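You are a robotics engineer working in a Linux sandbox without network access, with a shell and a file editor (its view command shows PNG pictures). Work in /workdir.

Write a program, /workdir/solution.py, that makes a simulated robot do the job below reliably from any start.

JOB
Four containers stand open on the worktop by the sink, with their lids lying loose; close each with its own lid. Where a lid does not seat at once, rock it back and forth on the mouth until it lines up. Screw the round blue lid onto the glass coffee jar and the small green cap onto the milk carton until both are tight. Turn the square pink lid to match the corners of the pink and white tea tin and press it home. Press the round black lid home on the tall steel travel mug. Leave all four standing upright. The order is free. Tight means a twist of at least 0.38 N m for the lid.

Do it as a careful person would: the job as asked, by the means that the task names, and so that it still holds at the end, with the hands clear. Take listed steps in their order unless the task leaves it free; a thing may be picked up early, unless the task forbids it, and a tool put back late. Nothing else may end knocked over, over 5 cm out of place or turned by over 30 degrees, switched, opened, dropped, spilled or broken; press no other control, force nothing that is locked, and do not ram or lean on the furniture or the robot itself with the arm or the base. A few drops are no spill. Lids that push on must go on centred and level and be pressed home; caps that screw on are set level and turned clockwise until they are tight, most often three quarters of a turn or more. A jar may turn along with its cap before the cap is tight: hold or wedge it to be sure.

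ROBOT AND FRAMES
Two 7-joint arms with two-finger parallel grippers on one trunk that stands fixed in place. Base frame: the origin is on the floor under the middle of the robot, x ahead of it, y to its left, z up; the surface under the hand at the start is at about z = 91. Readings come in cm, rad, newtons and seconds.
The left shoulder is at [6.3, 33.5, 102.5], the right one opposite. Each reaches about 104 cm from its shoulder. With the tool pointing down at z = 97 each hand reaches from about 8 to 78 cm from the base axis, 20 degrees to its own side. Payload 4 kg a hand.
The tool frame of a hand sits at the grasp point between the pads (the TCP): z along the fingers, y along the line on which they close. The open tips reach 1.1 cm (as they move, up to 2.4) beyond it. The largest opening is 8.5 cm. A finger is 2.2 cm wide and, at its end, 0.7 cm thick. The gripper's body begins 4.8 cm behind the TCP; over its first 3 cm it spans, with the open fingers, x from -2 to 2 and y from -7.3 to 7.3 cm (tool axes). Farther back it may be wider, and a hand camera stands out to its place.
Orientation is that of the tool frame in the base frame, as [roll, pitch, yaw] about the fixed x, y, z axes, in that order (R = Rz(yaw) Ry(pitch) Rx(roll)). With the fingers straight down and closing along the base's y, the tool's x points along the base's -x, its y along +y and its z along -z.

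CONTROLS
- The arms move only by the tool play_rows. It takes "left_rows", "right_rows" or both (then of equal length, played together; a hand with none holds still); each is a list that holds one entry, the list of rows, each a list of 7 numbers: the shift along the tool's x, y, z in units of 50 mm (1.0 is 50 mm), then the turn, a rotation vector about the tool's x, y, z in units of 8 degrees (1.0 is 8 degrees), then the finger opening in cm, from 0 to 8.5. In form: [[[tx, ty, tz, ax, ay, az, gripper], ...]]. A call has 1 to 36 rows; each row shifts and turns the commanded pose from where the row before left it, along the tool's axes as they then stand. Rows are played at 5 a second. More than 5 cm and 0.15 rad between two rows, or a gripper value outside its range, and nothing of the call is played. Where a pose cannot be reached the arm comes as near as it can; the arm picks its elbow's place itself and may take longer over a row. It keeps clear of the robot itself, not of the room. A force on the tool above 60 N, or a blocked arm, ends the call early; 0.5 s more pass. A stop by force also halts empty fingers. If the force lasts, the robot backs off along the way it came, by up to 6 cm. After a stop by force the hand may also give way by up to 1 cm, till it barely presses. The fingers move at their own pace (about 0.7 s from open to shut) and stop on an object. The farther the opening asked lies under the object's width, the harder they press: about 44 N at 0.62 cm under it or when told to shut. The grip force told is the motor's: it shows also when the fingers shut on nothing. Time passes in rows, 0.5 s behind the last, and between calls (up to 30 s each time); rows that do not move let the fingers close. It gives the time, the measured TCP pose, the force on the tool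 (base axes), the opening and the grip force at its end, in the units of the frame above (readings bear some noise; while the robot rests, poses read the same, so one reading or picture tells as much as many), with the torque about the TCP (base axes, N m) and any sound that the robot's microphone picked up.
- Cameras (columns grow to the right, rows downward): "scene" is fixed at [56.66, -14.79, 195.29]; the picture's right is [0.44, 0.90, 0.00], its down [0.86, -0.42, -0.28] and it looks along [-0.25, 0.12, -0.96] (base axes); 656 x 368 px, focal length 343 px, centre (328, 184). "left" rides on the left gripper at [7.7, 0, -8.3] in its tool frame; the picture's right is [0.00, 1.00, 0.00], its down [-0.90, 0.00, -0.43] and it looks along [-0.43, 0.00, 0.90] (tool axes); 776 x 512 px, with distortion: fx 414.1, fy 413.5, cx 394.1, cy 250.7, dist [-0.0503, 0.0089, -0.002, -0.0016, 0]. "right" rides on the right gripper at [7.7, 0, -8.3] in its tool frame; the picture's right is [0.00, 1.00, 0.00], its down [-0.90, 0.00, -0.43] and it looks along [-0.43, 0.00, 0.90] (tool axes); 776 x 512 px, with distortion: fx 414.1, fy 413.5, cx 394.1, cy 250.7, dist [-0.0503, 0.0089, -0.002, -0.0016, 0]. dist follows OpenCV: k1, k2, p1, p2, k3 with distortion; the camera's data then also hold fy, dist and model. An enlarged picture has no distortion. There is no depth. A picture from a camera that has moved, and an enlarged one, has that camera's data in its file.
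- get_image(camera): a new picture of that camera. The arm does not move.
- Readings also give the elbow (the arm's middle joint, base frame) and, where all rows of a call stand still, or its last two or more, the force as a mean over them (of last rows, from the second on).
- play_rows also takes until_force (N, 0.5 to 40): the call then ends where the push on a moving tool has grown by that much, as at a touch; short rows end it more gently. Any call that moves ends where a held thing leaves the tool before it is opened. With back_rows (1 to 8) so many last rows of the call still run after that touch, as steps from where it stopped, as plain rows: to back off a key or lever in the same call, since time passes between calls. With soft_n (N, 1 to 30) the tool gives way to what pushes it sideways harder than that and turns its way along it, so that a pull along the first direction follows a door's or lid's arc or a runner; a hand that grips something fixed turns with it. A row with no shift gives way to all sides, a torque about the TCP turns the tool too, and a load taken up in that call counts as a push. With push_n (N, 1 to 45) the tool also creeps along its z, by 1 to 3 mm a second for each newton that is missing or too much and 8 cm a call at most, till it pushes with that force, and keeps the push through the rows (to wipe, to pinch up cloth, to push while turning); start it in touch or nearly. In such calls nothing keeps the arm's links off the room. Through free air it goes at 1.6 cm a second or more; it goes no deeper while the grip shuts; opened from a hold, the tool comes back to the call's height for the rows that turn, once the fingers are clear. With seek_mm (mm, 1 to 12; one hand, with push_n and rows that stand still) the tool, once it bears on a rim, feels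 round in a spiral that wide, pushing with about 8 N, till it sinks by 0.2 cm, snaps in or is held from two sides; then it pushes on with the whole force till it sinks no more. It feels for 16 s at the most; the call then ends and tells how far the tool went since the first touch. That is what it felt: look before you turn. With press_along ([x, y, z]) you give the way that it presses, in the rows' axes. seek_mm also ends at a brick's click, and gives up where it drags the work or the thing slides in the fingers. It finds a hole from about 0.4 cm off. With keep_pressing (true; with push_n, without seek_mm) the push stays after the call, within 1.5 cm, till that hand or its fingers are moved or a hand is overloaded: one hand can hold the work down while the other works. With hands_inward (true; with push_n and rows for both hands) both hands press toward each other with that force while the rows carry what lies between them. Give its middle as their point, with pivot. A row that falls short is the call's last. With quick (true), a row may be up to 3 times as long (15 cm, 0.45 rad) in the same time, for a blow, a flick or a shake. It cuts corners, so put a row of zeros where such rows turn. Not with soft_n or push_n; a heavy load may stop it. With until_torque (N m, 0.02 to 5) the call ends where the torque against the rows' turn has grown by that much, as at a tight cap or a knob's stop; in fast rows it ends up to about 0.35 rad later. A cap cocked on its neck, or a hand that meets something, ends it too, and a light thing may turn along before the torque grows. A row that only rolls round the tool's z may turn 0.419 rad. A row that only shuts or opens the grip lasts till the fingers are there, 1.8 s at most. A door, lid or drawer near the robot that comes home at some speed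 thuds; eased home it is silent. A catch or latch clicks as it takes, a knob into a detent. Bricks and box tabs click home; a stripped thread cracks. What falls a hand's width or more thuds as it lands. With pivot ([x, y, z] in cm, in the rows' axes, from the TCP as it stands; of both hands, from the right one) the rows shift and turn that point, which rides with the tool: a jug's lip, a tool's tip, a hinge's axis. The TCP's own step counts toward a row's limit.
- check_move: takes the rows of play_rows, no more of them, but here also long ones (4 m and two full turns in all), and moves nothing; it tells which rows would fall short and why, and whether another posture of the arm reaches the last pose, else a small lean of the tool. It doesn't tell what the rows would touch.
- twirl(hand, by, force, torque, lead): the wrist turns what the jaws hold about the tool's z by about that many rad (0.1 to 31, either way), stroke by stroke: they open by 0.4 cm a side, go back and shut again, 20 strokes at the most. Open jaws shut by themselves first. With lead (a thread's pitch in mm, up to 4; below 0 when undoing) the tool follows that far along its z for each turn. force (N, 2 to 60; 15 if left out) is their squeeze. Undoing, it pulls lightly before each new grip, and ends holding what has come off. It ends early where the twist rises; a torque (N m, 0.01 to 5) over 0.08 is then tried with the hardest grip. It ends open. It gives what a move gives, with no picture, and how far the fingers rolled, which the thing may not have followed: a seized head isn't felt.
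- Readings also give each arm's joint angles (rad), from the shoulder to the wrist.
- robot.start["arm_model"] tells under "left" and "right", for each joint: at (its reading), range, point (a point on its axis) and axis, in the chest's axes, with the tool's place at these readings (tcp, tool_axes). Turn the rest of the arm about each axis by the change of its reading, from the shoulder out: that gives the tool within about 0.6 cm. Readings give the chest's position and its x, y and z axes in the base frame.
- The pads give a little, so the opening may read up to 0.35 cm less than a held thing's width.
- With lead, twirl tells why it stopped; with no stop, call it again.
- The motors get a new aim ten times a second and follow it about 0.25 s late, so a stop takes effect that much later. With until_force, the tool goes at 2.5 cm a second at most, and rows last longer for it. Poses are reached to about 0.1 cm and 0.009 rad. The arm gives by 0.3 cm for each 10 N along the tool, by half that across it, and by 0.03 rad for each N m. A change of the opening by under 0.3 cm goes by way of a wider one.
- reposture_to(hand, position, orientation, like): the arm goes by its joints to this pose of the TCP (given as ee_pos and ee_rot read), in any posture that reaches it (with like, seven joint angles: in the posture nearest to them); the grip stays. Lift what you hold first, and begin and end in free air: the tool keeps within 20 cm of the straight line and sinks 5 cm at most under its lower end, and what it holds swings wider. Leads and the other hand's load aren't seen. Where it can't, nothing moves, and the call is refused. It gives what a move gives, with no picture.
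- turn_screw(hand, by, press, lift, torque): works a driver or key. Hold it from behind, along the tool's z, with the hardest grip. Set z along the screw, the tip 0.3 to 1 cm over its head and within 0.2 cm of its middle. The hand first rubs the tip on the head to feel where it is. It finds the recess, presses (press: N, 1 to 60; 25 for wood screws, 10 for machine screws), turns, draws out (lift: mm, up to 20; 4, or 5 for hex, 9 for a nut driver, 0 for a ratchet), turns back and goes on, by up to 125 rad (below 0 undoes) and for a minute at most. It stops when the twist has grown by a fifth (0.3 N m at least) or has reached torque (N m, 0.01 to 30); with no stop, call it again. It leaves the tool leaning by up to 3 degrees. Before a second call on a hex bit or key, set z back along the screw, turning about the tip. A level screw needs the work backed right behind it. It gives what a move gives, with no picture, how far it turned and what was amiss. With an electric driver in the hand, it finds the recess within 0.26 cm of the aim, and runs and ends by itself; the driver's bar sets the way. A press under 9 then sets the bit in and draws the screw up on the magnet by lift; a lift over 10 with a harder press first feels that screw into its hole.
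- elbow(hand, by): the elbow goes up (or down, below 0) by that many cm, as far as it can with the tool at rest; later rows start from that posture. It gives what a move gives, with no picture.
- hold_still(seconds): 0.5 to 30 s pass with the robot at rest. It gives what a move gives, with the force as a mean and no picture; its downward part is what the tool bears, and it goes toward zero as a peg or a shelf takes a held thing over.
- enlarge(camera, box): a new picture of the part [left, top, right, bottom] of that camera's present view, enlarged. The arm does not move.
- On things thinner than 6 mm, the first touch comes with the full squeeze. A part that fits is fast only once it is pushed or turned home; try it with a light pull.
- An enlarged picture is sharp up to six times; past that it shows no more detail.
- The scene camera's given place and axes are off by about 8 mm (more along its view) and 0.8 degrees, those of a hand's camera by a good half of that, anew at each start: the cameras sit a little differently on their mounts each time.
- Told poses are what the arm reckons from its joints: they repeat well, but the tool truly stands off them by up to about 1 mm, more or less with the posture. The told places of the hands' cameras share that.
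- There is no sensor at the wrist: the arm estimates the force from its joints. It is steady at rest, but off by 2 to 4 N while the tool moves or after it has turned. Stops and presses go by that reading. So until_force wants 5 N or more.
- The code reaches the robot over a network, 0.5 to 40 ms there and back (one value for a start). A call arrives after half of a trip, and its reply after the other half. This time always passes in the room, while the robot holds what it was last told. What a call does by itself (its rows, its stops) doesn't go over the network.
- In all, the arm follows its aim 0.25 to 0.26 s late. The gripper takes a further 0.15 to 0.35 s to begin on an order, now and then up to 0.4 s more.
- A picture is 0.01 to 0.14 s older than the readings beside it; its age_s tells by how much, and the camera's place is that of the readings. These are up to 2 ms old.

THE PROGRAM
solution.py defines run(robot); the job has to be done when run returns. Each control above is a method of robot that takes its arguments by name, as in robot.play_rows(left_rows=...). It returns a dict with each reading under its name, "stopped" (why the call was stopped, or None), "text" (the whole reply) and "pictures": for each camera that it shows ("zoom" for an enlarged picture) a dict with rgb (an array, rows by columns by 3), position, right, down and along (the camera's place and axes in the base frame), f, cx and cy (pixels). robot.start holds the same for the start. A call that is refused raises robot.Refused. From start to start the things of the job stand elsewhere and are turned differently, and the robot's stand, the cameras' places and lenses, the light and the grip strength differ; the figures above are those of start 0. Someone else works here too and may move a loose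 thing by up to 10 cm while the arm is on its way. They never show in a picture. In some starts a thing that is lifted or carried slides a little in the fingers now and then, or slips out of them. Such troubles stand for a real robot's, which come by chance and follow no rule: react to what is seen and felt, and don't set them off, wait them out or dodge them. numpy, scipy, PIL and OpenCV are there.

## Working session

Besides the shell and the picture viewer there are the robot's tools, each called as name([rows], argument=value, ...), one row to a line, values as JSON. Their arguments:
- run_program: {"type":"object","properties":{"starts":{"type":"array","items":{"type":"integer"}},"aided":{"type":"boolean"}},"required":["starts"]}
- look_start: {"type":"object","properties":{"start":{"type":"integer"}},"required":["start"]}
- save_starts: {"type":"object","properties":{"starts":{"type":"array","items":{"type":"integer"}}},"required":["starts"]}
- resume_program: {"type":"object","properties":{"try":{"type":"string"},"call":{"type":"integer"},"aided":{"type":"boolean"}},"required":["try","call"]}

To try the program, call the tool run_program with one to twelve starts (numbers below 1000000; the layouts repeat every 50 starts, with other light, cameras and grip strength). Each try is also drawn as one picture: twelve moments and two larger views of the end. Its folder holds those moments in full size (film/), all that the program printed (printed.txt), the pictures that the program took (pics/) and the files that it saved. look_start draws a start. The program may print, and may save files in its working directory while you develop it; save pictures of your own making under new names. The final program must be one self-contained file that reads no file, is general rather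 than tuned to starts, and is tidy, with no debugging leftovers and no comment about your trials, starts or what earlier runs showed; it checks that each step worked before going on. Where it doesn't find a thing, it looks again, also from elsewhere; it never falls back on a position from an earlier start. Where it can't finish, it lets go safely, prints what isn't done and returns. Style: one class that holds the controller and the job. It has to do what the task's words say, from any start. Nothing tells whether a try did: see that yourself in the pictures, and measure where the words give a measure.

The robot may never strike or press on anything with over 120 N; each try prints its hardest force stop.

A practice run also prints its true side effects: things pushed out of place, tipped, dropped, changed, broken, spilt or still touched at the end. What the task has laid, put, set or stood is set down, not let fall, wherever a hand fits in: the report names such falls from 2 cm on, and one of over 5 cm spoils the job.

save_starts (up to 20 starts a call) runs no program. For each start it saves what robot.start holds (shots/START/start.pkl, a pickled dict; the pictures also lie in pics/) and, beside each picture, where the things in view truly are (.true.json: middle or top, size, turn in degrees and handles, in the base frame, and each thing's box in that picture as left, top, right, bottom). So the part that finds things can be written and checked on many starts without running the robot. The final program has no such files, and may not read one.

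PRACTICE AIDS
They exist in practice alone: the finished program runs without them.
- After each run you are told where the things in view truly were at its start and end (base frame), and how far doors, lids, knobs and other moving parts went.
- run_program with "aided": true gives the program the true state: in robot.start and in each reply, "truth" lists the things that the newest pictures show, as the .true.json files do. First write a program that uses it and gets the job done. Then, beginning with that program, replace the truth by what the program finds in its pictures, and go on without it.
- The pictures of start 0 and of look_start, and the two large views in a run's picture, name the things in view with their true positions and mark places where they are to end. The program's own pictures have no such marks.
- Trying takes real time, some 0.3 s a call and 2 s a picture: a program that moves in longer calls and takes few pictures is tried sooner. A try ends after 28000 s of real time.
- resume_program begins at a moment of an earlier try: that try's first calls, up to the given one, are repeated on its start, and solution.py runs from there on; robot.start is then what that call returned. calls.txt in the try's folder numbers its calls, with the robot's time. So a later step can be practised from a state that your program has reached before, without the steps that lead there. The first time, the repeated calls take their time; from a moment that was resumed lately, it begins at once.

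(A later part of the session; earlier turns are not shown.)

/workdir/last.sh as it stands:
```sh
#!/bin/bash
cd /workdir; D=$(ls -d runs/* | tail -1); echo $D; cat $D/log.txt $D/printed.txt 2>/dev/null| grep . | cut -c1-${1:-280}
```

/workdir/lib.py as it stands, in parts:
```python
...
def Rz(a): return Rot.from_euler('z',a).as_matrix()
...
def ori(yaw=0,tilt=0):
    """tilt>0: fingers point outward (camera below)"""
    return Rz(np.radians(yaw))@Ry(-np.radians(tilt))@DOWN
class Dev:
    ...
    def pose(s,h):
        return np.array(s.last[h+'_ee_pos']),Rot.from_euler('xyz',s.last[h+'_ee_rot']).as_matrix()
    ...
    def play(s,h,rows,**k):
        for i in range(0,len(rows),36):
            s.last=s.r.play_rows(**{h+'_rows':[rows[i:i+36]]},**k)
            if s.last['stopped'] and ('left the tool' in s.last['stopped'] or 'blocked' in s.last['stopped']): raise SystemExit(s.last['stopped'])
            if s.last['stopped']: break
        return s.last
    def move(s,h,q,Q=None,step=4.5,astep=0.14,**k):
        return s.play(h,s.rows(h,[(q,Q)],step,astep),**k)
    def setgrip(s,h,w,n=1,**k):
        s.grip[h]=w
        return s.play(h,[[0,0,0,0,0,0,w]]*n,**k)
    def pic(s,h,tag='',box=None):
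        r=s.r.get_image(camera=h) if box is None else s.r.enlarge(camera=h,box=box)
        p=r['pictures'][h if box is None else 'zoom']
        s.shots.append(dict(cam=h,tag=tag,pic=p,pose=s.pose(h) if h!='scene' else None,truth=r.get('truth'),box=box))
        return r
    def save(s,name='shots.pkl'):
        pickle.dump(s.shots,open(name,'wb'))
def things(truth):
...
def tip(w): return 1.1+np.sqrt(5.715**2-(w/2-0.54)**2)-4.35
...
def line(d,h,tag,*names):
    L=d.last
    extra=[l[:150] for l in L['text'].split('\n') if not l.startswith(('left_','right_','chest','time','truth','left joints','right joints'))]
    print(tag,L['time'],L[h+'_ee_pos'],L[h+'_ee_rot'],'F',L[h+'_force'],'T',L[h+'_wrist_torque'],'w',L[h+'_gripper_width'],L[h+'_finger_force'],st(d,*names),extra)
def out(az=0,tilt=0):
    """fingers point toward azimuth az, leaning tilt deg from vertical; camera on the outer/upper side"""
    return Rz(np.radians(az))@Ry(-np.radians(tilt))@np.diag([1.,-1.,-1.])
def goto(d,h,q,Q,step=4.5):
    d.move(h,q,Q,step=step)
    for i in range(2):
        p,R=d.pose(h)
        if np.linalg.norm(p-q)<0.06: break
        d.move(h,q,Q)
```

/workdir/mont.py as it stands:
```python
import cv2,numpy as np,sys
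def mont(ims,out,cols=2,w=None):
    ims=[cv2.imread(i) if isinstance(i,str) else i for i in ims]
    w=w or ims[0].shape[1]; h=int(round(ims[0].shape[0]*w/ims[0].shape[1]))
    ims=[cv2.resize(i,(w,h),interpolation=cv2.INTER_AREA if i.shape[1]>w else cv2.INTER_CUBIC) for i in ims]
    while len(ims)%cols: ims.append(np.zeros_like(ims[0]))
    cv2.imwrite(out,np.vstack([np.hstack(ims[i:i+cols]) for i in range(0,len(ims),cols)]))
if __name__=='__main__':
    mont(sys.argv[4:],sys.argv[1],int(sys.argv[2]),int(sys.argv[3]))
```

```bash
cd /workdir && ./last.sh | sed 's/ T \[[^]]*\]//'; P=$(ls -d runs/* | tail -1)/pics; python3 mont.py tmp/a.png 3 640 $(ls $P/*.png | tail -5)
```

```text
runs/009_start50
r 17.9 [28.05, 16.02, 96.04] [3.138, 0.002, -0.003] F [3.7, 0.4, 2.2] w 8.53 0.1 black:[28.0, 16.0, 92.5] y90.0 t0 z[91.0, 94.0] mug:[53.8, 5.3, 98.6] y71.0 t0 z[91.0, 106.3] []
r 19.8 [28.0, 16.0, 93.36] [-3.14, 0.0, -0.003] F [2.7, -0.5, 1.5] w 8.53 0.0 black:[28.0, 16.0, 92.5] y90.0 t0 z[91.0, 94.0] mug:[53.8, 5.3, 98.6] y71.0 t0 z[91.0, 106.3] []
grip 21.7 [27.95, 16.03, 93.4] [-3.138, 0.0, -0.003] F [3.2, -0.4, 1.2] w 8.19 37.2 black:[28.0, 16.1, 92.5] y90.0 t0 z[91.0, 94.0] mug:[53.8, 5.3, 98.6] y71.0 t0 z[91.0, 106.3] []
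r 23.4 [28.04, 15.97, 114.96] [-3.14, -0.002, 0.003] F [3.1, -0.1, 0.6] w 8.19 37.3 black:[28.1, 16.0, 114.1] y90.0 t0 z[112.6, 115.6] mug:[53.8, 5.3, 98.6] y71.0 t0 z[91.0, 106.3] []
r 25.3 [48.75, 5.27, 117.87] [-3.138, -0.003, 0.003] F [2.9, 0.6, 1.3] w 8.19 38.5 black:[48.8, 5.3, 117.0] y90.0 t0 z[115.5, 118.5] mug:[53.8, 5.3, 98.6] y71.0 t0 z[91.0, 106.3] []
r 27.8 [53.81, 5.33, 109.49] [3.138, 0.005, -0.005] F [1.7, -0.9, 1.3] w 8.19 37.7 black:[53.9, 5.4, 108.6] y90.0 t0 z[107.1, 110.2] mug:[53.8, 5.3, 98.6] y71.0 t0 z[91.0, 106.3] []
r 30.3 [53.66, 5.14, 109.08] [-3.14, -0.005, -0.003] F [3.0, -0.3, 2.1] w 8.19 38.2 black:[53.7, 5.2, 108.2] y90.0 t0 z[106.7, 109.7] mug:[53.8, 5.3, 98.6] y71.0 t0 z[91.0, 106.3] []
push 33.8 [53.68, 5.15, 108.67] [3.142, -0.004, -0.003] F [3.2, -0.4, 5.0] w 8.19 37.7 black:[53.7, 5.2, 107.8] y90.0 t0 z[106.3, 109.3] mug:[53.8, 5.3, 98.7] y71.0 t0 z[91.0, 106.3] []
push10 36.0 [53.67, 5.06, 108.62] [3.135, -0.003, -0.003] F [2.1, 0.0, 9.2] w 8.19 37.7 black:[53.7, 5.1, 107.8] y90.0 t1 z[106.2, 109.3] mug:[53.8, 5.3, 98.7] y71.0 t0 z[91.0, 106.3] []
push15 38.2 [53.63, 5.06, 108.59] [3.126, -0.009, -0.004] F [3.2, 0.4, 14.8] w 8.19 37.8 black:[53.7, 5.1, 107.7] y90.0 t1 z[106.1, 109.3] mug:[53.8, 5.3, 98.7] y71.0 t0 z[91.0, 106.3] []
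push20 40.3 [53.72, 4.94, 108.57] [3.117, -0.019, -0.004] F [3.0, 0.4, 19.1] w 8.19 37.5 black:[53.8, 4.9, 107.7] y90.0 t2 z[106.0, 109.3] mug:[53.8, 5.1, 98.7] y72.0 t1 z[90.9, 106.5] []
open 42.9 [53.75, 4.91, 108.43] [3.117, -0.019, -0.004] F [3.9, -1.4, 2.3] w 8.53 0.5 black:[53.9, 4.7, 107.1] y89.0 t1 z[105.5, 108.7] mug:[53.9, 4.5, 98.7] y71.0 t1 z[91.0, 106.5] ['heard: snap']
up 43.9 [53.8, 5.06, 112.36] [3.136, 0.0, -0.004] F [3.8, 0.2, 1.0] w 8.53 0.0 black:[53.9, 4.4, 107.0] y89.0 t0 z[105.5, 108.5] mug:[53.9, 4.4, 98.6] y71.0 t0 z[91.0, 106.3] []
shut 45.8 [53.77, 5.01, 112.36] [-3.14, -0.003, -0.003] F [2.8, 0.3, 1.4] w 0.0 29.1 black:[53.9, 4.4, 107.0] y89.0 t0 z[105.5, 108.5] mug:[53.9, 4.4, 98.6] y71.0 t0 z[91.0, 106.3] []
push10 48.3 [53.72, 5.04, 110.95] [3.14, -0.007, -0.002] F [2.7, -0.2, 10.0] w 0.0 28.4 black:[53.9, 4.4, 107.0] y89.0 t0 z[105.5, 108.5] mug:[53.9, 4.4, 98.6] y71.0 t0 z[91.0, 106.3] []
push20 50.9 [53.71, 5.04, 110.94] [3.137, -0.011, -0.002] F [2.1, 0.5, 20.1] w 0.0 27.7 black:[53.9, 4.4, 107.0] y89.0 t0 z[105.5, 108.5] mug:[53.9, 4.4, 98.6] y71.0 t0 z[91.0, 106.3] []
push25 53.4 [53.7, 5.05, 110.94] [3.134, -0.009, 0.0] F [3.8, -0.1, 24.4] w 0.0 27.9 black:[53.9, 4.4, 107.0] y89.0 t0 z[105.5, 108.5] mug:[53.9, 4.4, 98.6] y71.0 t0 z[91.0, 106.3] []
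push30 55.9 [53.68, 5.05, 110.93] [3.133, -0.012, 0.0] F [4.4, 0.6, 30.0] w 0.0 27.7 black:[53.9, 4.4, 107.0] y89.0 t0 z[105.5, 108.5] mug:[53.9, 4.4, 98.6] y71.0 t0 z[91.0, 106.3] []
push35 58.5 [53.69, 5.04, 110.93] [3.133, -0.014, 0.0] F [3.3, 1.6, 35.8] w 0.0 27.7 black:[53.9, 4.3, 107.0] y89.0 t0 z[105.5, 108.5] mug:[53.9, 4.3, 98.6] y71.0 t0 z[91.0, 106.3] []
push40 61.0 [53.69, 5.03, 110.93] [3.131, -0.015, 0.001] F [2.7, 2.7, 40.0] w 0.0 28.2 black:[53.9, 4.3, 107.0] y89.0 t0 z[105.5, 108.5] mug:[53.9, 4.3, 98.6] y71.0 t0 z[91.0, 106.3] []
push45 63.5 [53.65, 5.03, 110.93] [3.128, -0.019, 0.002] F [3.8, 3.0, 44.8] w 0.0 28.1 black:[53.9, 4.3, 107.0] y90.0 t0 z[105.5, 108.5] mug:[53.9, 4.3, 98.6] y71.0 t0 z[91.0, 106.3] []
up 65.0 [53.86, 4.95, 113.86] [-3.14, 0.0, 0.002] F [2.3, -0.1, 1.4] w 0.47 0.1 black:[53.9, 4.3, 107.0] y90.0 t0 z[105.5, 108.5] mug:[53.9, 4.3, 98.6] y71.0 t0 z[91.0, 106.3] []
```

View /workdir/tmp/a.png

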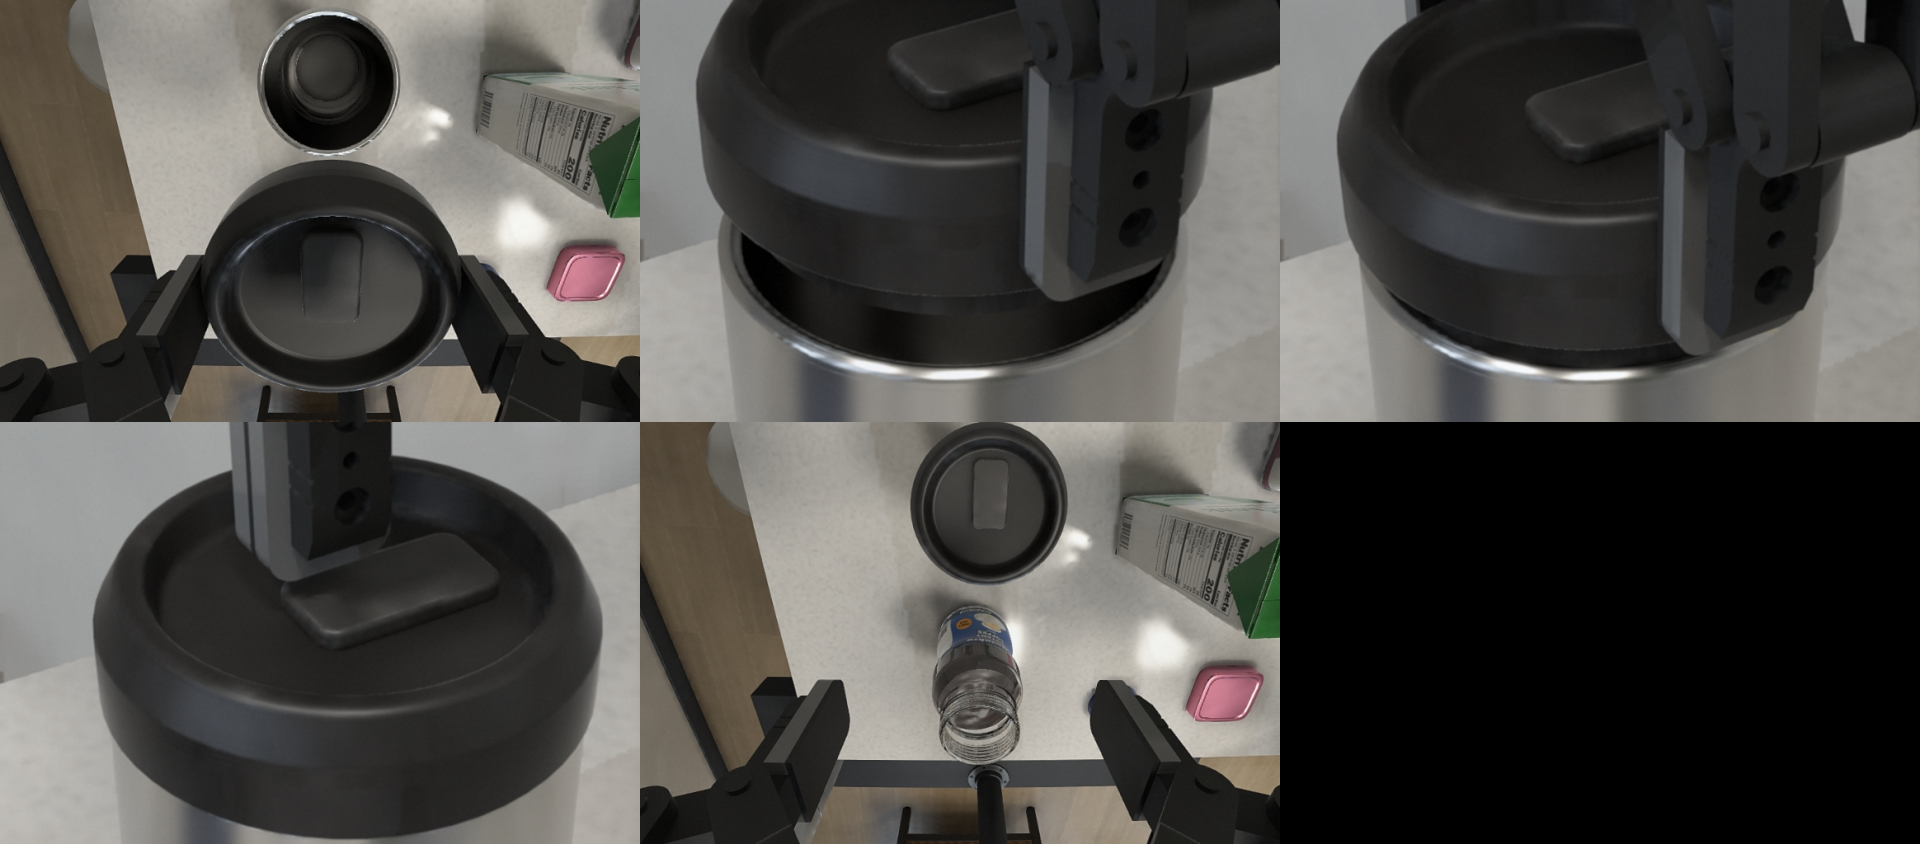

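```bash
cd /workdir
cat > solution.py <<'EOF'
import sys,os
sys.path.insert(0,'/workdir')
from lib import *
def run(robot):
    sys.stdout=open('log.txt','w',buffering=1)
    d=Dev(robot); h='right'; rec=[]
    def note(): rec.append((d.pose(h),d.last[h+'_joint angles'],d.last[h+'_elbow']))
    note()
    for q,Q in [([30,-28,120],ori(-80)),([30,-28,120],out(0,0)),([55,-10,120],out(20,20)),([70,0,120],out(40,45)),([70,0,120],out(0,45)),([40,-15,120],out(-60,45)),([30,-15,100],out(-80,45)),([30,-15,120],out(-80,45)),([50,-15,120],out(0,45)),([50,-15,120],out(0,85)),([50,-15,120],out(60,85)),([35,-30,120],out(0,0))]:
        rows=d.rows(h,[(q,Q)])
        c=robot.check_move(right_rows=[rows]); print({k:v for k,v in c.items() if k!='truth'})
        d.play(h,rows); note(); print('   ',d.last['time'],len(rows),d.last[h+'_joint angles'],d.last[h+'_elbow'],d.last['stopped'])
    print({k:v for k,v in d.last.items() if k not in('truth','text')})
    pickle.dump((robot.start['arm_model'],rec),open('rec.pkl','wb'))
    for like in ([0.5,0,-0.5,1.3,0,1.8,0],[0,0.3,0.8,1.3,0,1.8,0],[0,0,0,1.3,3.0,-1.8,3.0],[0,0,0,1.3,0,1.8,0]):
        try:
            d.last=robot.reposture_to(hand=h,position=[40,-33,120],orientation=list(Rot.from_matrix(out(0,0)).as_euler('xyz')),like=like)
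            print(like,d.last['time'],d.last[h+'_joint angles'],d.last[h+'_ee_pos'],d.last['text'].split('\n')[-2:])
        except robot.Refused as e: print('refused',e)
EOF
```

```text
(no output)
```

run_program(starts=[50], aided=true)

```text
start 50: the program ran to its end; ended at 28 s after 28 calls; force stops 0; side effects: none; picture: runs/010_start50/film.png
truly, at the start (base frame, cm): coffee jar middle [38.0, 4.4, 99.1], turned 65.0 degrees; tea tin middle [58.0, -27.3, 96.6], turned -4.0 degrees; long life milk carton middle [50.8, -14.5, 101.1], turned 93.0 degrees; travel mug middle [53.8, 5.3, 98.6], turned 71.0 degrees; lid middle [28.0, -14.0, 92.3], turned 90.0 degrees; lid middle [30.0, -28.0, 91.9], turned 90.0 degrees; lid middle [28.0, 16.0, 92.5], turned 90.0 degrees; lid middle [28.0, 0.0, 91.5], turned 90.0 degrees; washing-up liquid pump middle [66.7, -29.2, 109.4], slid to -0.0 (shut 0.0, open 1.3); lid middle [72.0, -9.2, 112.0], turned 90.0 degrees; water bottle middle [72.0, -9.2, 101.6], turned 90.0 degrees; washing-up liquid middle [67.8, -29.2, 98.6], turned 90.0 degrees
truly, at the end (base frame, cm): coffee jar middle [38.0, 4.4, 99.1], turned 65.0 degrees; tea tin middle [58.0, -27.3, 96.6], turned -4.0 degrees; long life milk carton middle [50.8, -14.5, 101.1], turned 93.0 degrees; travel mug middle [53.8, 5.3, 98.6], turned 71.0 degrees; washing-up liquid pump middle [66.7, -29.2, 109.4], slid to -0.0 (shut 0.0, open 1.3); lid middle [30.0, -28.0, 91.9], turned 90.0 degrees; lid middle [28.0, 16.0, 92.5], turned 90.0 degrees; lid middle [28.0, 0.0, 91.5], turned 90.0 degrees; lid middle [28.0, -14.0, 92.3], turned 90.0 degrees; washing-up liquid middle [67.8, -29.2, 98.6], turned 90.0 degrees; lid middle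 [72.0, -9.2, 112.0], turned 90.0 degrees; sponge middle [72.0, -20.2, 92.6]; water bottle middle [72.0, -9.2, 101.6], turned 90.0 degrees; plug middle [72.2, -47.1, 92.6], turned -90.0 degrees
truly, parts that move: washing-up liquid pump slides from 0 (shut) to 13 (open) mm: -0 at the start, -0 to -0 on the way, -0 at the end
```

```bash
cd /workdir && ./last.sh 900
```

```text
runs/010_start50
{'stopped': None, 'text': 'every row is in reach', 'every row is in reach': '', 'pictures': {}}
    2.6 10 [1.335, -0.279, 0.775, 1.517, 0.199, 1.822, 1.211] [4.07, -44.0, 143.11] None
{'stopped': None, 'text': 'every row is in reach', 'every row is in reach': '', 'pictures': {}}
    5.8 13 [0.88, -0.194, 0.508, 1.51, 0.093, 1.798, -0.354] [1.51, -39.4, 143.78] None
{'stopped': None, 'text': 'every row is in reach', 'every row is in reach': '', 'pictures': {}}
    7.7 7 [0.819, 0.33, 0.578, 1.065, -0.19, 1.447, 0.044] [16.0, -23.32, 142.19] None
{'stopped': None, 'text': 'every row is in reach', 'every row is in reach': '', 'pictures': {}}
    9.3 5 [0.565, 0.492, 0.356, 1.019, -0.532, 0.958, 0.536] [23.32, -22.69, 139.41] None
{'stopped': None, 'text': 'every row is in reach', 'every row is in reach': '', 'pictures': {}}
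    11.1 5 [1.075, 0.637, 0.96, 0.948, -0.258, 1.009, -0.38] [18.81, -11.01, 135.98] None
{'stopped': None, 'text': 'right hand would fall short: row 2, 3, 4, 5, 6, 7, 8 (row 2: the arm would meet the other arm; short by 3.7 cm and 0.122 rad; no clear posture reaches the last pose from here; it does with the tool turned by [0.087, -0.157, 0.192] rad about the base axes)', 'right hand would fall short': 'row 2, 3, 4, 5, 6, 7, 8 (row 2: the arm would meet the other arm; short by 3.7 cm and 0.122 rad; no clear posture reaches the last pose from here; it does with the tool turned by [0.087, -0.157, 0.192] rad about the base axes)', 'pictures': {}}
    12.0 8 [1.232, 0.609, 1.08, 1.047, -0.152, 1.051, -0.562] [15.0, -10.1, 136.6] None
{'stopped': None, 'text': 'right hand would fall short: row 1, 2, 3, 4, 5, 6, 7, 8 (row 1: the arm would meet the other arm; short by 4.3 cm and 0.122 rad; another posture of the arm reaches the last pose)', 'right hand would fall short': 'row 1, 2, 3, 4, 5, 6, 7, 8 (row 1: the arm would meet the other arm; short by 4.3 cm and 0.122 rad; another posture of the arm reaches the last pose)', 'pictures': {}}
    12.8 10 [1.232, 0.613, 1.08, 1.045, -0.152, 1.052, -0.564] [15.0, -10.1, 136.6] None
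{'stopped': None, 'text': 'right hand would fall short: row 1, 2, 3, 4, 5, 6, 7 (row 1: the arm would meet the other arm; short by 4.2 cm and 0.14 rad; no clear posture reaches the last pose from here; it does with the tool turned by [0.035, -0.175, 0.192] rad about the base axes)', 'right hand would fall short': 'row 1, 2, 3, 4, 5, 6, 7 (row 1: the arm would meet the other arm; short by 4.2 cm and 0.14 rad; no clear posture reaches the last pose from here; it does with the tool turned by [0.035, -0.175, 0.192] rad about the base axes)', 'pictures': {}}
    13.6 9 [1.232, 0.611, 1.08, 1.045, -0.152, 1.052, -0.564] [15.0, -10.1, 136.6] None
{'stopped': None, 'text': 'right hand would fall short: row 1, 2, 3, 4, 5 (row 1: the arm would meet the other arm; short by 4.1 cm and 0.035 rad; another posture of the arm reaches the last pose)', 'right hand would fall short': 'row 1, 2, 3, 4, 5 (row 1: the arm would meet the other arm; short by 4.1 cm and 0.035 rad; another posture of the arm reaches the last pose)', 'pictures': {}}
    14.3 5 [1.232, 0.611, 1.08, 1.045, -0.152, 1.052, -0.564] [15.0, -10.1, 136.6] None
{'stopped': None, 'text': 'right hand would fall short: row 1, 2, 3, 4, 5, 6 (row 1: the arm would meet the other arm; short by 3.4 cm and 0.122 rad; another posture of the arm reaches the last pose)', 'right hand would fall short': 'row 1, 2, 3, 4, 5, 6 (row 1: the arm would meet the other arm; short by 3.4 cm and 0.122 rad; another posture of the arm reaches the last pose)', 'pictures': {}}
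    15.1 6 [1.232, 0.611, 1.082, 1.045, -0.152, 1.052, -0.564] [15.0, -10.1, 136.6] None
{'stopped': None, 'text': 'every row is in reach', 'every row is in reach': '', 'pictures': {}}
    17.9 10 [1.862, -1.084, 1.216, 2.182, 0.274, 0.093, 0.707] [17.52, -68.07, 122.71] None
{'stopped': None, 'text': 'every row is in reach', 'every row is in reach': '', 'pictures': {}}
    21.0 13 [0.904, -0.084, 0.731, 1.424, 0.054, 1.775, -0.162] [4.7, -35.8, 144.41] None
{'stopped': None, 'time': 21.0, 'left_ee_pos': [37.04, 6.43, 122.43], 'left_ee_rot': [-3.142, 0.0, -3.14], 'left_force': [-0.2, -0.1, 0.9], 'left_wrist_torque': [0.04, 0.05, -0.11], 'left_gripper_width': 8.53, 'left_finger_force': 0.1, 'left_joint angles': [0.695, 0.269, -0.016, 0.969, 0.003, 1.904, 2.433], 'left_elbow': [14.9, 26.31, 143.11], 'right_ee_pos': [35.03, -30.08, 120.04], 'right_ee_rot': [-3.138, -0.005, 0.002], 'right_force': [-0.2, -3.5, 0.2], 'right_wrist_torque': [0.85, 0.15, -0.06], 'right_gripper_width': 8.53, 'right_finger_force': 0.1, 'right_joint angles': [0.904, -0.084, 0.731, 1.424, 0.054, 1.775, -0.162], 'right_elbow': [4.7, -35.8, 144.41], "right joints allow a turn about the tool's z of": [2.793, -4.014], 'chest position': [-0.0, -0.0, 102.47], 'chest axes': [[1.0, 0.0, 0.0001], [0.0, 1.0, 0.0], [-0.0001, 0.0, 1.0]], 'pictures': {}}
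[0.5, 0, -0.5, 1.3, 0, 1.8, 0] 24.1 [0.009, 0.079, 0.014, 1.283, -0.002, 1.784, 0.009] [39.98, -32.98, 120.03] ['chest position: [-0.0, -0.0, 102.47]', 'chest axes: [[1.0, 0.0, 0.0], [0.0, 1.0, 0.0], [0.0, 0.0, 1.0]]']
[0, 0.3, 0.8, 1.3, 0, 1.8, 0] 25.9 [0.302, 0.073, 0.344, 1.292, -0.026, 1.782, 0.042] [40.03, -33.03, 119.98] ['chest position: [-0.0, -0.0, 102.47]', 'chest axes: [[1.0, 0.0, 0.0], [0.0, 1.0, 0.0], [0.0, 0.0, 1.0]]']
[0, 0, 0, 1.3, 3.0, -1.8, 3.0] 27.5 [0.134, 0.077, 0.157, 1.288, -0.012, 1.782, 0.023] [40.04, -33.02, 119.98] ['chest position: [-0.0, -0.0, 102.47]', 'chest axes: [[1.0, 0.0, 0.0], [0.0, 1.0, 0.0], [0.0, 0.0, 1.0]]']
[0, 0, 0, 1.3, 0, 1.8, 0] 28.2 [0.136, 0.077, 0.159, 1.288, -0.012, 1.782, 0.024] [40.03, -33.02, 119.98] ['chest position: [-0.0, -0.0, 102.47]', 'chest axes: [[1.0, 0.0, 0.0], [0.0, 1.0, 0.0], [0.0, 0.0, 1.0]]']
```

```bash
cd /workdir && cat > kin.py <<'EOF'
import numpy as np
from scipy.spatial.transform import Rotation as Rot
def fk(m,q):
    q=np.atleast_2d(q); N=len(q)
    R=np.tile(np.eye(3),(N,1,1)); t=np.tile([0,0,102.48],(N,1)); P=[];A=[]
    for i in range(7):
        a=np.array(m['axis'][i]);a/=np.linalg.norm(a);p=np.array(m['point'][i])
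        P.append(R@p+t);A.append(R@a)
        R=R@Rot.from_rotvec((q[:,i]-m['at'][i])[:,None]*a).as_matrix()
        t=P[-1]-R@p
    return R@m['tcp']+t,R@np.array(m['tool_axes']).T,np.stack(P,1),np.stack(A,1)
def step(m,q,p,R,w=None,it=4,bias=0,q0=None):
    w=np.ones(7) if w is None else np.array(w)
    for i in range(it):
        x,X,P,A=fk(m,q)
        J=np.concatenate([np.cross(A,x[:,None]-P)/30,A],2).transpose(0,2,1)*w
        e=np.concatenate([(p-x)/30,Rot.from_matrix(R@X.transpose(0,2,1)).as_rotvec()],1)
        n=bias*(q0-q) if bias else 0*q
        e=e-(J@n[...,None])[...,0]
        q=q+n+w*(J.transpose(0,2,1)@np.linalg.solve(J@J.transpose(0,2,1)+1e-4*np.eye(6),e[...,None]))[...,0]
        q=np.clip(q,*np.array(m['range']).T)
    return q
EOF
python3 - <<'EOF'
import pickle,numpy as np
from kin import *
np.set_printoptions(precision=2,suppress=True)
M,rec=pickle.load(open('runs/010_start50/rec.pkl','rb')); m=M['right']
for (a,qa,_),(b,qb,e) in zip(rec,rec[1:]):
    if np.abs(np.subtract(qa,qb)).max()<0.05: continue
    print('from',np.array(qa),'\n  to',np.array(qb),e,'fk err',fk(m,qb)[0][0]-b[0])
    for bias in (0,):
        q=np.array([qa]); rv=Rot.from_matrix(a[1].T@b[1]).as_rotvec()
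        for s in np.linspace(0,1,21)[1:]:
            q=step(m,q,a[0]+s*(b[0]-a[0]),a[1]@Rot.from_rotvec(rv*s).as_matrix(),bias=bias,q0=np.array(m['at']))
        print('    ',q[0],fk(m,q)[2][0,3])
EOF
```

```text
from [ 1.89 -0.18  1.16  1.34  0.17  1.87  2.46] 
  to [ 1.33 -0.28  0.78  1.52  0.2   1.82  1.21] [4.07, -44.0, 143.11] fk err [-0.02  0.01 -0.01]
     [ 1.35 -0.28  0.78  1.52  0.2   1.82  1.21] [  4.2  -44.14 143.02]
from [ 1.33 -0.28  0.78  1.52  0.2   1.82  1.21] 
  to [ 0.88 -0.19  0.51  1.51  0.09  1.8  -0.35] [1.51, -39.4, 143.78] fk err [-0.04  0.03  0.03]
     [ 0.91 -0.2   0.53  1.51  0.1   1.8  -0.36] [  1.63 -39.68 143.8 ]
from [ 0.88 -0.19  0.51  1.51  0.09  1.8  -0.35] 
  to [ 0.82  0.33  0.58  1.06 -0.19  1.45  0.04] [16.0, -23.32, 142.19] fk err [ 0.    0.08 -0.03]
     [ 0.8   0.33  0.55  1.06 -0.18  1.45  0.03] [ 16.07 -23.54 142.23]
from [ 0.82  0.33  0.58  1.06 -0.19  1.45  0.04] 
  to [ 0.56  0.49  0.36  1.02 -0.53  0.96  0.54] [23.32, -22.69, 139.41] fk err [ 0.06 -0.08  0.08]
     [ 0.58  0.49  0.38  1.02 -0.55  0.96  0.55] [ 23.22 -22.45 139.41]
from [ 0.56  0.49  0.36  1.02 -0.53  0.96  0.54] 
  to [ 1.07  0.64  0.96  0.95 -0.26  1.01 -0.38] [18.81, -11.01, 135.98] fk err [ 0.02 -0.01  0.04]
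     [ 1.03  0.61  0.84  0.94 -0.15  1.   -0.44] [ 19.23 -12.31 136.66]
from [ 1.07  0.64  0.96  0.95 -0.26  1.01 -0.38] 
  to [ 1.23  0.61  1.08  1.05 -0.15  1.05 -0.56] [15.0, -10.1, 136.6] fk err [-0.03  0.06  0.02]
     [ 1.24  0.61  1.09  1.05 -0.16  1.05 -0.56] [ 14.93 -10.01 136.59]
from [ 1.23  0.61  1.08  1.04 -0.15  1.05 -0.56] 
  to [ 1.86 -1.08  1.22  2.18  0.27  0.09  0.71] [17.52, -68.07, 122.71] fk err [-0.    0.01  0.03]
     [ 1.84 -1.03  1.26  2.18 -0.6   0.11  1.57] [ 16.3  -67.18 124.79]
from [ 1.86 -1.08  1.22  2.18  0.27  0.09  0.71] 
  to [ 0.9  -0.08  0.73  1.42  0.05  1.77 -0.16] [4.7, -35.8, 144.41] fk err [-0.04 -0.01  0.02]
     [ 0.92 -0.09  0.74  1.42  0.06  1.77 -0.16] [  4.66 -35.93 144.44]
```

```bash
cd /workdir
cat >> lib.py <<'EOF'
def grasp(c,az,tilt,w,clear):
    R=out(az,tilt); t=np.radians(tilt)
    a=np.array([-0.77*np.clip(tilt/30,-1,1),0,tip(w)])
    p=np.array(c,float)-R@a
    p[2]=c[2]+clear+tip(w)*np.cos(t)+1.1*abs(np.sin(t))
    return p,R
def arc(d,h,c,deg,dz=0,stepdeg=4,**k):
    p,R=d.pose(h); n=int(np.ceil(abs(deg)/stepdeg)); c=np.array([c[0],c[1],0])
    way=[(c+Rz(-np.radians(deg)*s)@(p-c)+[0,0,dz*s],Rz(-np.radians(deg)*s)@R) for s in np.arange(1,n+1)/n]
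    return d.play(h,d.rows(h,way)+[[0]*6+[d.grip[h]]]*2,**k)
EOF
cat > solution.py <<'EOF'
import sys,os
sys.path.insert(0,'/workdir')
from lib import *
def run(robot):
    sys.stdout=open('log.txt','w',buffering=1)
    d=Dev(robot)
    T=things(robot.start['truth'])
    h='right'; g='left'; lid='green'; con='carton'; tilt=40
    L=lambda t,h='right': line(d,h,t,lid,con)
    G=lambda: print('      hold',d.last['left_ee_rot'],d.last['left_force'],d.last['left_wrist_torque'])
    J=np.array(T[con]['centre']); c=np.array(T[lid]['centre']); c[2]=91
    d.play(g,d.rows(g,[([35,35,120],ori(80)),([42,30,120],out(-70,30))]))
    d.play(h,d.rows(h,[([30,-22,120],ori(-80)),([30,-22,120],out(30,0))]))
    H=out(-74,75); hp=np.r_[J[:2],99]-2.5*H[:,2]*[1,1,0]
    d.move(g,hp-10*H[:,2],H); L('l',g)
    goto(d,g,hp,H,step=1.5); L('l',g)
    d.setgrip(g,0,2); L('hold',g)
    p,Q=grasp(c,70,tilt,2.7,0.15); d.grip[h]=4.5
    d.move(h,p+[0,0,8],Q); L('r')
    goto(d,h,p,Q,step=1); L('r')
    d.setgrip(h,0,2); L('grip')
    d.move(h,p+[0,0,24],Q); L('r')
    p,Q=grasp([J[0],J[1],112],100,tilt,2.7,0.15)
    d.move(h,p+[0,0,3],Q); L('r'); d.pic(h)
    goto(d,h,p,Q,step=1); L('r')
    TT=things(d.last['truth']); e=np.array(TT[con]['centre'])-TT[lid]['centre']; e[2]=-0.3
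    goto(d,h,d.pose(h)[0]+e,Q); L('r'); d.pic(g)
    d.play(h,[[0,0,0,0,0,0,0]]*15,push_n=6,press_along=list(Q.T@[0,0,-1])); L('push'); d.pic(g)
    J=TT[con]['centre']
    for k in range(2):
        arc(d,h,J,110,-0.1); L('turn'); G()
        d.setgrip(h,3.8); arc(d,h,J,-110,0,7); L('back'); d.setgrip(h,0,2); L('regrip')
    for i in range(20):
        arc(d,h,J,5,-0.004,1.5); L('fine%d'%i); G()
    d.setgrip(h,4,2); L('open'); G(); d.pic(g)
    d.save()
EOF
```

```text
(no output)
```

run_program(starts=[57], aided=true)

```text
start 57: the program ran to its end; ended at 95 s after 50 calls; force stops 0; side effects: milk is still touched; picture: runs/011_start57/film.png
truly, at the start (base frame, cm): coffee jar middle [45.5, -7.7, 99.1], turned 162.0 degrees; tea tin middle [48.0, -24.1, 96.6], turned 162.0 degrees; long life milk carton middle [48.1, 8.1, 101.1], turned 106.0 degrees; travel mug middle [60.8, 8.9, 98.6], turned -156.0 degrees; lid middle [30.0, -18.0, 91.9], turned 90.0 degrees; lid middle [28.0, 10.0, 91.5], turned 90.0 degrees; lid middle [28.0, -4.0, 92.3], turned 90.0 degrees; lid middle [28.0, 26.0, 92.5], turned 90.0 degrees; washing-up liquid pump middle [66.7, -18.3, 109.4], slid to -0.0 (shut 0.0, open 1.3); lid middle [72.0, 1.7, 112.0], turned 90.0 degrees; washing-up liquid middle [67.8, -18.3, 98.6], turned 90.0 degrees; water bottle middle [72.0, 1.7, 101.6], turned 90.0 degrees
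truly, at the end (base frame, cm): coffee jar middle [45.5, -7.7, 99.1], turned 162.0 degrees; tea tin middle [48.0, -24.1, 96.6], turned 162.0 degrees; long life milk carton middle [48.1, 8.1, 101.1], turned 106.0 degrees; travel mug middle [60.8, 8.9, 98.6], turned -156.0 degrees; lid middle [48.1, 8.1, 111.1], turned -150.0 degrees; lid middle [28.0, -4.0, 92.3], turned 90.0 degrees; lid middle [28.0, 26.0, 92.5], turned 90.0 degrees; water bottle middle [72.0, 1.7, 101.6], turned 90.0 degrees; lid middle [72.0, 1.7, 112.0], turned 90.0 degrees; sponge middle [72.0, -9.3, 92.6]; washing-up liquid pump middle [66.7, -18.3, 109.4], slid to -0.0 (shut 0.0, open 1.3); lid middle [30.0, -18.0, 91.9], turned 90.0 degrees; washing-up liquid middle [67.8, -18.3, 98.6], turned 90.0 degrees
truly, parts that move: washing-up liquid pump slides from 0 (shut) to 13 (open) mm: -0 at the start, -0 to -0 on the way, -0 at the end
```

```bash
cd /workdir && ./last.sh 330 | sed 's/ z\[91.., 111..\]//; s/ \[\]$//' | grep -v "  hold"; ./last.sh | grep "  hold" | awk '{printf "%s ", $NF}'
```

```text
runs/011_start57
l 10.1 [44.85, 19.69, 101.58] [3.138, -1.306, -1.281] F [-1.4, -0.5, -0.4] T [-0.36, -0.18, 0.35] w 8.5 0.1 green:[28.0, 10.0, 91.5] y90.0 t0 z[91.0, 92.1] carton:[48.1, 8.1, 101.1] y106.0 t0
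l 12.7 [47.48, 10.41, 98.97] [3.131, -1.307, -1.281] F [-2.6, 0.2, -1.9] T [-0.56, -0.26, 0.36] w 8.5 0.2 green:[28.0, 10.0, 91.5] y90.0 t0 z[91.0, 92.1] carton:[48.1, 8.1, 101.1] y106.0 t0
hold 14.9 [47.44, 10.46, 98.99] [3.135, -1.308, -1.283] F [-2.1, -0.1, -1.1] T [-0.55, -0.21, 0.28] w 5.93 41.0 green:[28.0, 10.0, 91.5] y90.0 t0 z[91.0, 92.1] carton:[48.1, 8.1, 101.1] y106.0 t0
r 17.3 [27.8, 9.07, 101.59] [3.129, -0.693, 1.225] F [-1.9, 2.0, 0.3] T [-0.5, 0.0, -0.02] w 4.52 0.0 green:[28.0, 10.0, 91.5] y90.0 t0 z[91.0, 92.1] carton:[48.1, 8.1, 101.1] y106.0 t0
r 20.9 [27.6, 9.03, 93.77] [-3.14, -0.695, 1.222] F [0.2, 0.0, 0.0] T [-0.27, 0.13, 0.09] w 4.52 0.1 green:[28.0, 10.0, 91.5] y90.0 t0 z[91.0, 92.1] carton:[48.1, 8.1, 101.2] y106.0 t0
grip 22.3 [27.61, 9.06, 93.77] [-3.14, -0.695, 1.222] F [0.3, 1.0, 0.1] T [-0.33, -0.01, 0.11] w 2.73 41.8 green:[28.0, 10.0, 91.6] y90.0 t0 z[91.0, 92.1] carton:[48.1, 8.1, 101.1] y106.0 t0
r 24.0 [27.7, 9.08, 117.67] [3.14, -0.698, 1.222] F [1.4, 0.6, -0.5] T [-0.33, 0.2, 0.26] w 2.73 41.6 green:[28.1, 10.0, 115.5] y90.0 t0 z[114.9, 116.0] carton:[48.1, 8.1, 101.1] y106.0 t0
r 25.8 [48.26, 7.14, 117.68] [3.141, -0.7, 1.747] F [0.1, 1.1, 0.7] T [-0.57, 0.12, 0.05] w 2.73 41.5 green:[48.1, 8.1, 115.5] y120.0 t0 z[114.9, 116.0] carton:[48.1, 8.1, 101.1] y106.0 t0
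r 27.6 [48.29, 7.19, 114.73] [-3.141, -0.698, 1.744] F [-0.4, 0.1, 0.5] T [-0.51, 0.0, 0.03] w 2.73 41.8 green:[48.1, 8.2, 112.5] y120.0 t0 z[112.0, 113.1] carton:[48.1, 8.1, 101.1] y106.0 t0
r 28.4 [48.29, 7.08, 114.39] [-3.141, -0.698, 1.744] F [-0.3, 0.4, 0.7] T [-0.48, -0.01, 0.07] w 2.73 41.8 green:[48.1, 8.1, 112.2] y120.0 t0 z[111.6, 112.8] carton:[48.1, 8.1, 101.2] y106.0 t0
push 31.9 [48.25, 7.09, 113.62] [3.136, -0.7, 1.747] F [-1.4, 0.8, 6.3] T [-0.45, 0.01, 0.05] w 2.73 41.7 green:[48.1, 8.1, 111.4] y120.0 t0 z[110.8, 112.0] carton:[48.1, 8.1, 101.1] y106.0 t0
turn 38.5 [47.16, 8.31, 113.48] [3.133, -0.705, -0.161] F [-1.8, 0.8, 6.9] T [-0.18, 0.25, -0.19] w 2.73 41.4 green:[48.1, 8.1, 111.3] y11.0 t0 z[110.7, 111.8] carton:[48.1, 8.1, 101.2] y106.0 t0
back 44.4 [48.27, 7.01, 112.99] [-3.138, -0.702, 1.74] F [-0.2, 1.0, 1.0] T [-0.51, 0.02, 0.07] w 3.78 0.1 green:[48.1, 8.1, 111.3] y11.0 t0 z[110.7, 111.8] carton:[48.1, 8.1, 101.1] y106.0 t0
regrip 45.7 [48.3, 7.02, 112.98] [-3.138, -0.702, 1.749] F [-0.1, 1.0, 0.6] T [-0.45, -0.16, 0.02] w 2.73 41.8 green:[48.1, 8.1, 111.3] y11.0 t0 z[110.7, 111.8] carton:[48.1, 8.1, 101.2] y106.0 t0
turn 52.2 [46.98, 8.35, 112.88] [-3.14, -0.705, -0.174] F [1.1, -0.8, -0.3] T [-0.21, 0.04, -0.04] w 2.73 42.0 green:[48.1, 8.2, 111.2] y-99.0 t0 z[110.6, 111.7] carton:[48.1, 8.1, 101.2] y106.0 t0
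back 57.6 [48.24, 6.84, 112.95] [-3.131, -0.705, 1.74] F [0.0, 2.3, 0.9] T [-0.61, 0.03, 0.26] w 3.78 0.0 green:[48.1, 8.1, 111.2] y-99.0 t0 z[110.6, 111.7] carton:[48.1, 8.1, 101.2] y106.0 t0
regrip 59.1 [48.28, 6.84, 112.97] [-3.131, -0.705, 1.74] F [0.6, 2.5, 2.1] T [-0.66, -0.02, 0.1] w 2.73 42.1 green:[48.1, 8.1, 111.2] y-99.0 t0 z[110.6, 111.7] carton:[48.1, 8.1, 101.2] y106.0 t0
fine0 60.9 [48.19, 6.81, 112.98] [-3.133, -0.705, 1.658] F [1.0, 1.4, 0.1] T [-0.45, 0.02, -0.01] w 2.73 41.8 green:[48.1, 8.1, 111.2] y-104.0 t0 z[110.6, 111.7] carton:[48.1, 8.1, 101.2] y106.0 t0
fine1 62.6 [48.09, 6.8, 112.98] [-3.133, -0.705, 1.569] F [2.1, 0.9, 1.2] T [-0.41, 0.12, 0.15] w 2.73 42.2 green:[48.1, 8.1, 111.2] y-109.0 t0 z[110.6, 111.7] carton:[48.1, 8.1, 101.2] y106.0 t0
fine2 64.3 [47.93, 6.78, 112.99] [-3.135, -0.705, 1.485] F [-0.1, 2.0, 0.7] T [-0.48, 0.02, -0.11] w 2.73 41.5 green:[48.0, 8.1, 111.1] y-114.0 t0 z[110.6, 111.7] carton:[48.1, 8.1, 101.2] y106.0 t0
fine3 66.1 [47.8, 6.79, 112.96] [-3.133, -0.705, 1.393] F [1.4, 1.4, 0.2] T [-0.42, 0.06, -0.08] w 2.73 41.2 green:[48.0, 8.1, 111.1] y-120.0 t0 z[110.6, 111.7] carton:[48.1, 8.1, 101.2] y106.0 t0
fine4 67.9 [47.65, 6.83, 112.96] [-3.136, -0.707, 1.312] F [1.8, 1.6, 2.1] T [-0.62, 0.13, -0.07] w 2.73 42.0 green:[48.0, 8.1, 111.1] y-124.0 t1 z[110.6, 111.7] carton:[48.1, 8.1, 101.2] y106.0 t0
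fine5 69.6 [47.52, 6.85, 112.96] [-3.136, -0.705, 1.225] F [2.7, 1.8, 0.5] T [-0.38, 0.14, 0.07] w 2.73 42.1 green:[48.0, 8.1, 111.1] y-129.0 t1 z[110.6, 111.7] carton:[48.0, 8.1, 101.2] y106.0 t0
fine6 71.3 [47.43, 6.88, 112.95] [-3.135, -0.707, 1.136] F [0.6, 1.0, 1.4] T [-0.52, 0.17, 0.07] w 2.73 41.7 green:[48.0, 8.1, 111.1] y-134.0 t1 z[110.6, 111.7] carton:[48.0, 8.1, 101.2] y106.0 t0
fine7 73.0 [47.38, 6.98, 112.97] [-3.129, -0.707, 1.051] F [1.1, 0.4, 0.3] T [-0.29, 0.34, 0.03] w 2.73 41.8 green:[48.0, 8.1, 111.1] y-138.0 t1 z[110.6, 111.7] carton:[48.1, 8.1, 101.2] y106.0 t0
fine8 74.8 [47.24, 7.13, 112.97] [-3.126, -0.705, 0.963] F [0.0, -0.2, 0.6] T [-0.2, 0.31, 0.24] w 2.73 41.8 green:[48.0, 8.2, 111.1] y-143.0 t1 z[110.6, 111.7] carton:[48.1, 8.2, 101.2] y106.0 t0
fine9 76.5 [47.16, 7.14, 112.97] [-3.124, -0.705, 0.873] F [1.4, 1.4, -0.2] T [-0.29, 0.34, 0.28] w 2.73 42.0 green:[48.0, 8.2, 111.1] y-148.0 t1 z[110.6, 111.7] carton:[48.0, 8.1, 101.2] y106.0 t0
fine10 78.2 [47.04, 7.3, 112.95] [-3.128, -0.705, 0.796] F [1.0, 0.4, 0.3] T [-0.33, 0.16, 0.46] w 2.73 41.6 green:[48.0, 8.2, 111.1] y-152.0 t1 z[110.6, 111.7] carton:[48.0, 8.2, 101.2] y105.0 t1
fine11 79.9 [47.01, 7.35, 112.93] [-3.138, -0.705, 0.721] F [1.1, 0.7, 1.4] T [-0.46, 0.24, 0.64] w 2.73 41.6 green:[48.0, 8.2, 111.1] y-153.0 t1 z[110.6, 111.7] carton:[48.0, 8.1, 101.2] y105.0 t0
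fine12 81.7 [46.96, 7.44, 112.93] [3.14, -0.707, 0.637] F [1.5, 0.9, 0.3] T [-0.41, 0.1, 0.52] w 2.73 41.6 green:[47.9, 8.1, 111.1] y-153.0 t1 z[110.6, 111.7] carton:[48.0, 8.1, 101.2] y104.0 t0
fine13 83.4 [46.94, 7.54, 112.95] [3.14, -0.705, 0.546] F [2.6, 0.5, -0.2] T [-0.33, 0.11, 0.59] w 2.69 41.6 green:[47.9, 8.1, 111.1] y-152.0 t1 z[110.6, 111.7] carton:[48.0, 8.1, 101.2] y105.0 t0
fine14 85.1 [46.87, 7.6, 112.94] [3.139, -0.703, 0.461] F [2.3, 0.2, 0.2] T [-0.29, 0.26, 0.64] w 2.73 41.6 green:[47.9, 8.1, 111.1] y-153.0 t0 z[110.6, 111.7] carton:[48.0, 8.1, 101.2] y105.0 t0
fine15 86.8 [46.81, 7.7, 112.95] [3.14, -0.707, 0.381] F [1.6, 1.7, -0.3] T [-0.61, -0.03, 0.64] w 2.69 42.0 green:[47.9, 8.1, 111.1] y-153.0 t0 z[110.6, 111.7] carton:[48.0, 8.1, 101.2] y104.0 t0
fine16 88.6 [46.71, 7.81, 112.96] [3.138, -0.707, 0.291] F [1.8, 0.3, -0.1] T [-0.28, 0.04, 0.61] w 2.73 41.4 green:[47.9, 8.2, 111.1] y-153.0 t1 z[110.6, 111.7] carton:[48.0, 8.1, 101.2] y104.0 t0
fine17 90.3 [46.71, 7.95, 112.96] [3.136, -0.707, 0.202] F [0.8, 0.0, 1.2] T [-0.45, 0.26, 0.5] w 2.73 41.6 green:[48.0, 8.2, 111.1] y-152.0 t0 z[110.6, 111.7] carton:[48.0, 8.1, 101.2] y105.0 t0
fine18 92.0 [46.61, 8.03, 112.94] [3.14, -0.705, 0.11] F [-0.5, 1.5, 0.5] T [-0.58, 0.12, 0.2] w 2.73 41.8 green:[48.1, 8.2, 111.1] y-152.0 t0 z[110.6, 111.7] carton:[48.1, 8.1, 101.2] y105.0 t0
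fine19 93.7 [46.65, 8.14, 112.96] [3.138, -0.705, 0.031] F [0.1, 0.5, 0.3] T [-0.44, 0.08, 0.39] w 2.69 41.1 green:[48.0, 8.2, 111.1] y-152.0 t0 z[110.6, 111.7] carton:[48.0, 8.1, 101.2] y105.0 t0
open 95.1 [46.56, 8.2, 113.04] [3.14, -0.705, 0.004] F [0.3, 1.9, 0.6] T [-0.2, 0.3, -0.09] w 4.02 0.0 green:[48.1, 8.1, 111.1] y-150.0 t0 z[110.5, 111.6] carton:[48.1, 8.1, 101.1] y106.0 t0
0.36] 0.41] 0.45] 0.39] 0.3] 0.33] 0.34] 0.29] 0.18] 0.31] 0.32] 0.29] -0.04] -0.36] -0.4] -0.24] -0.39] -0.53] -0.46] -0.33] -0.08] -0.27] 0.26] 
```

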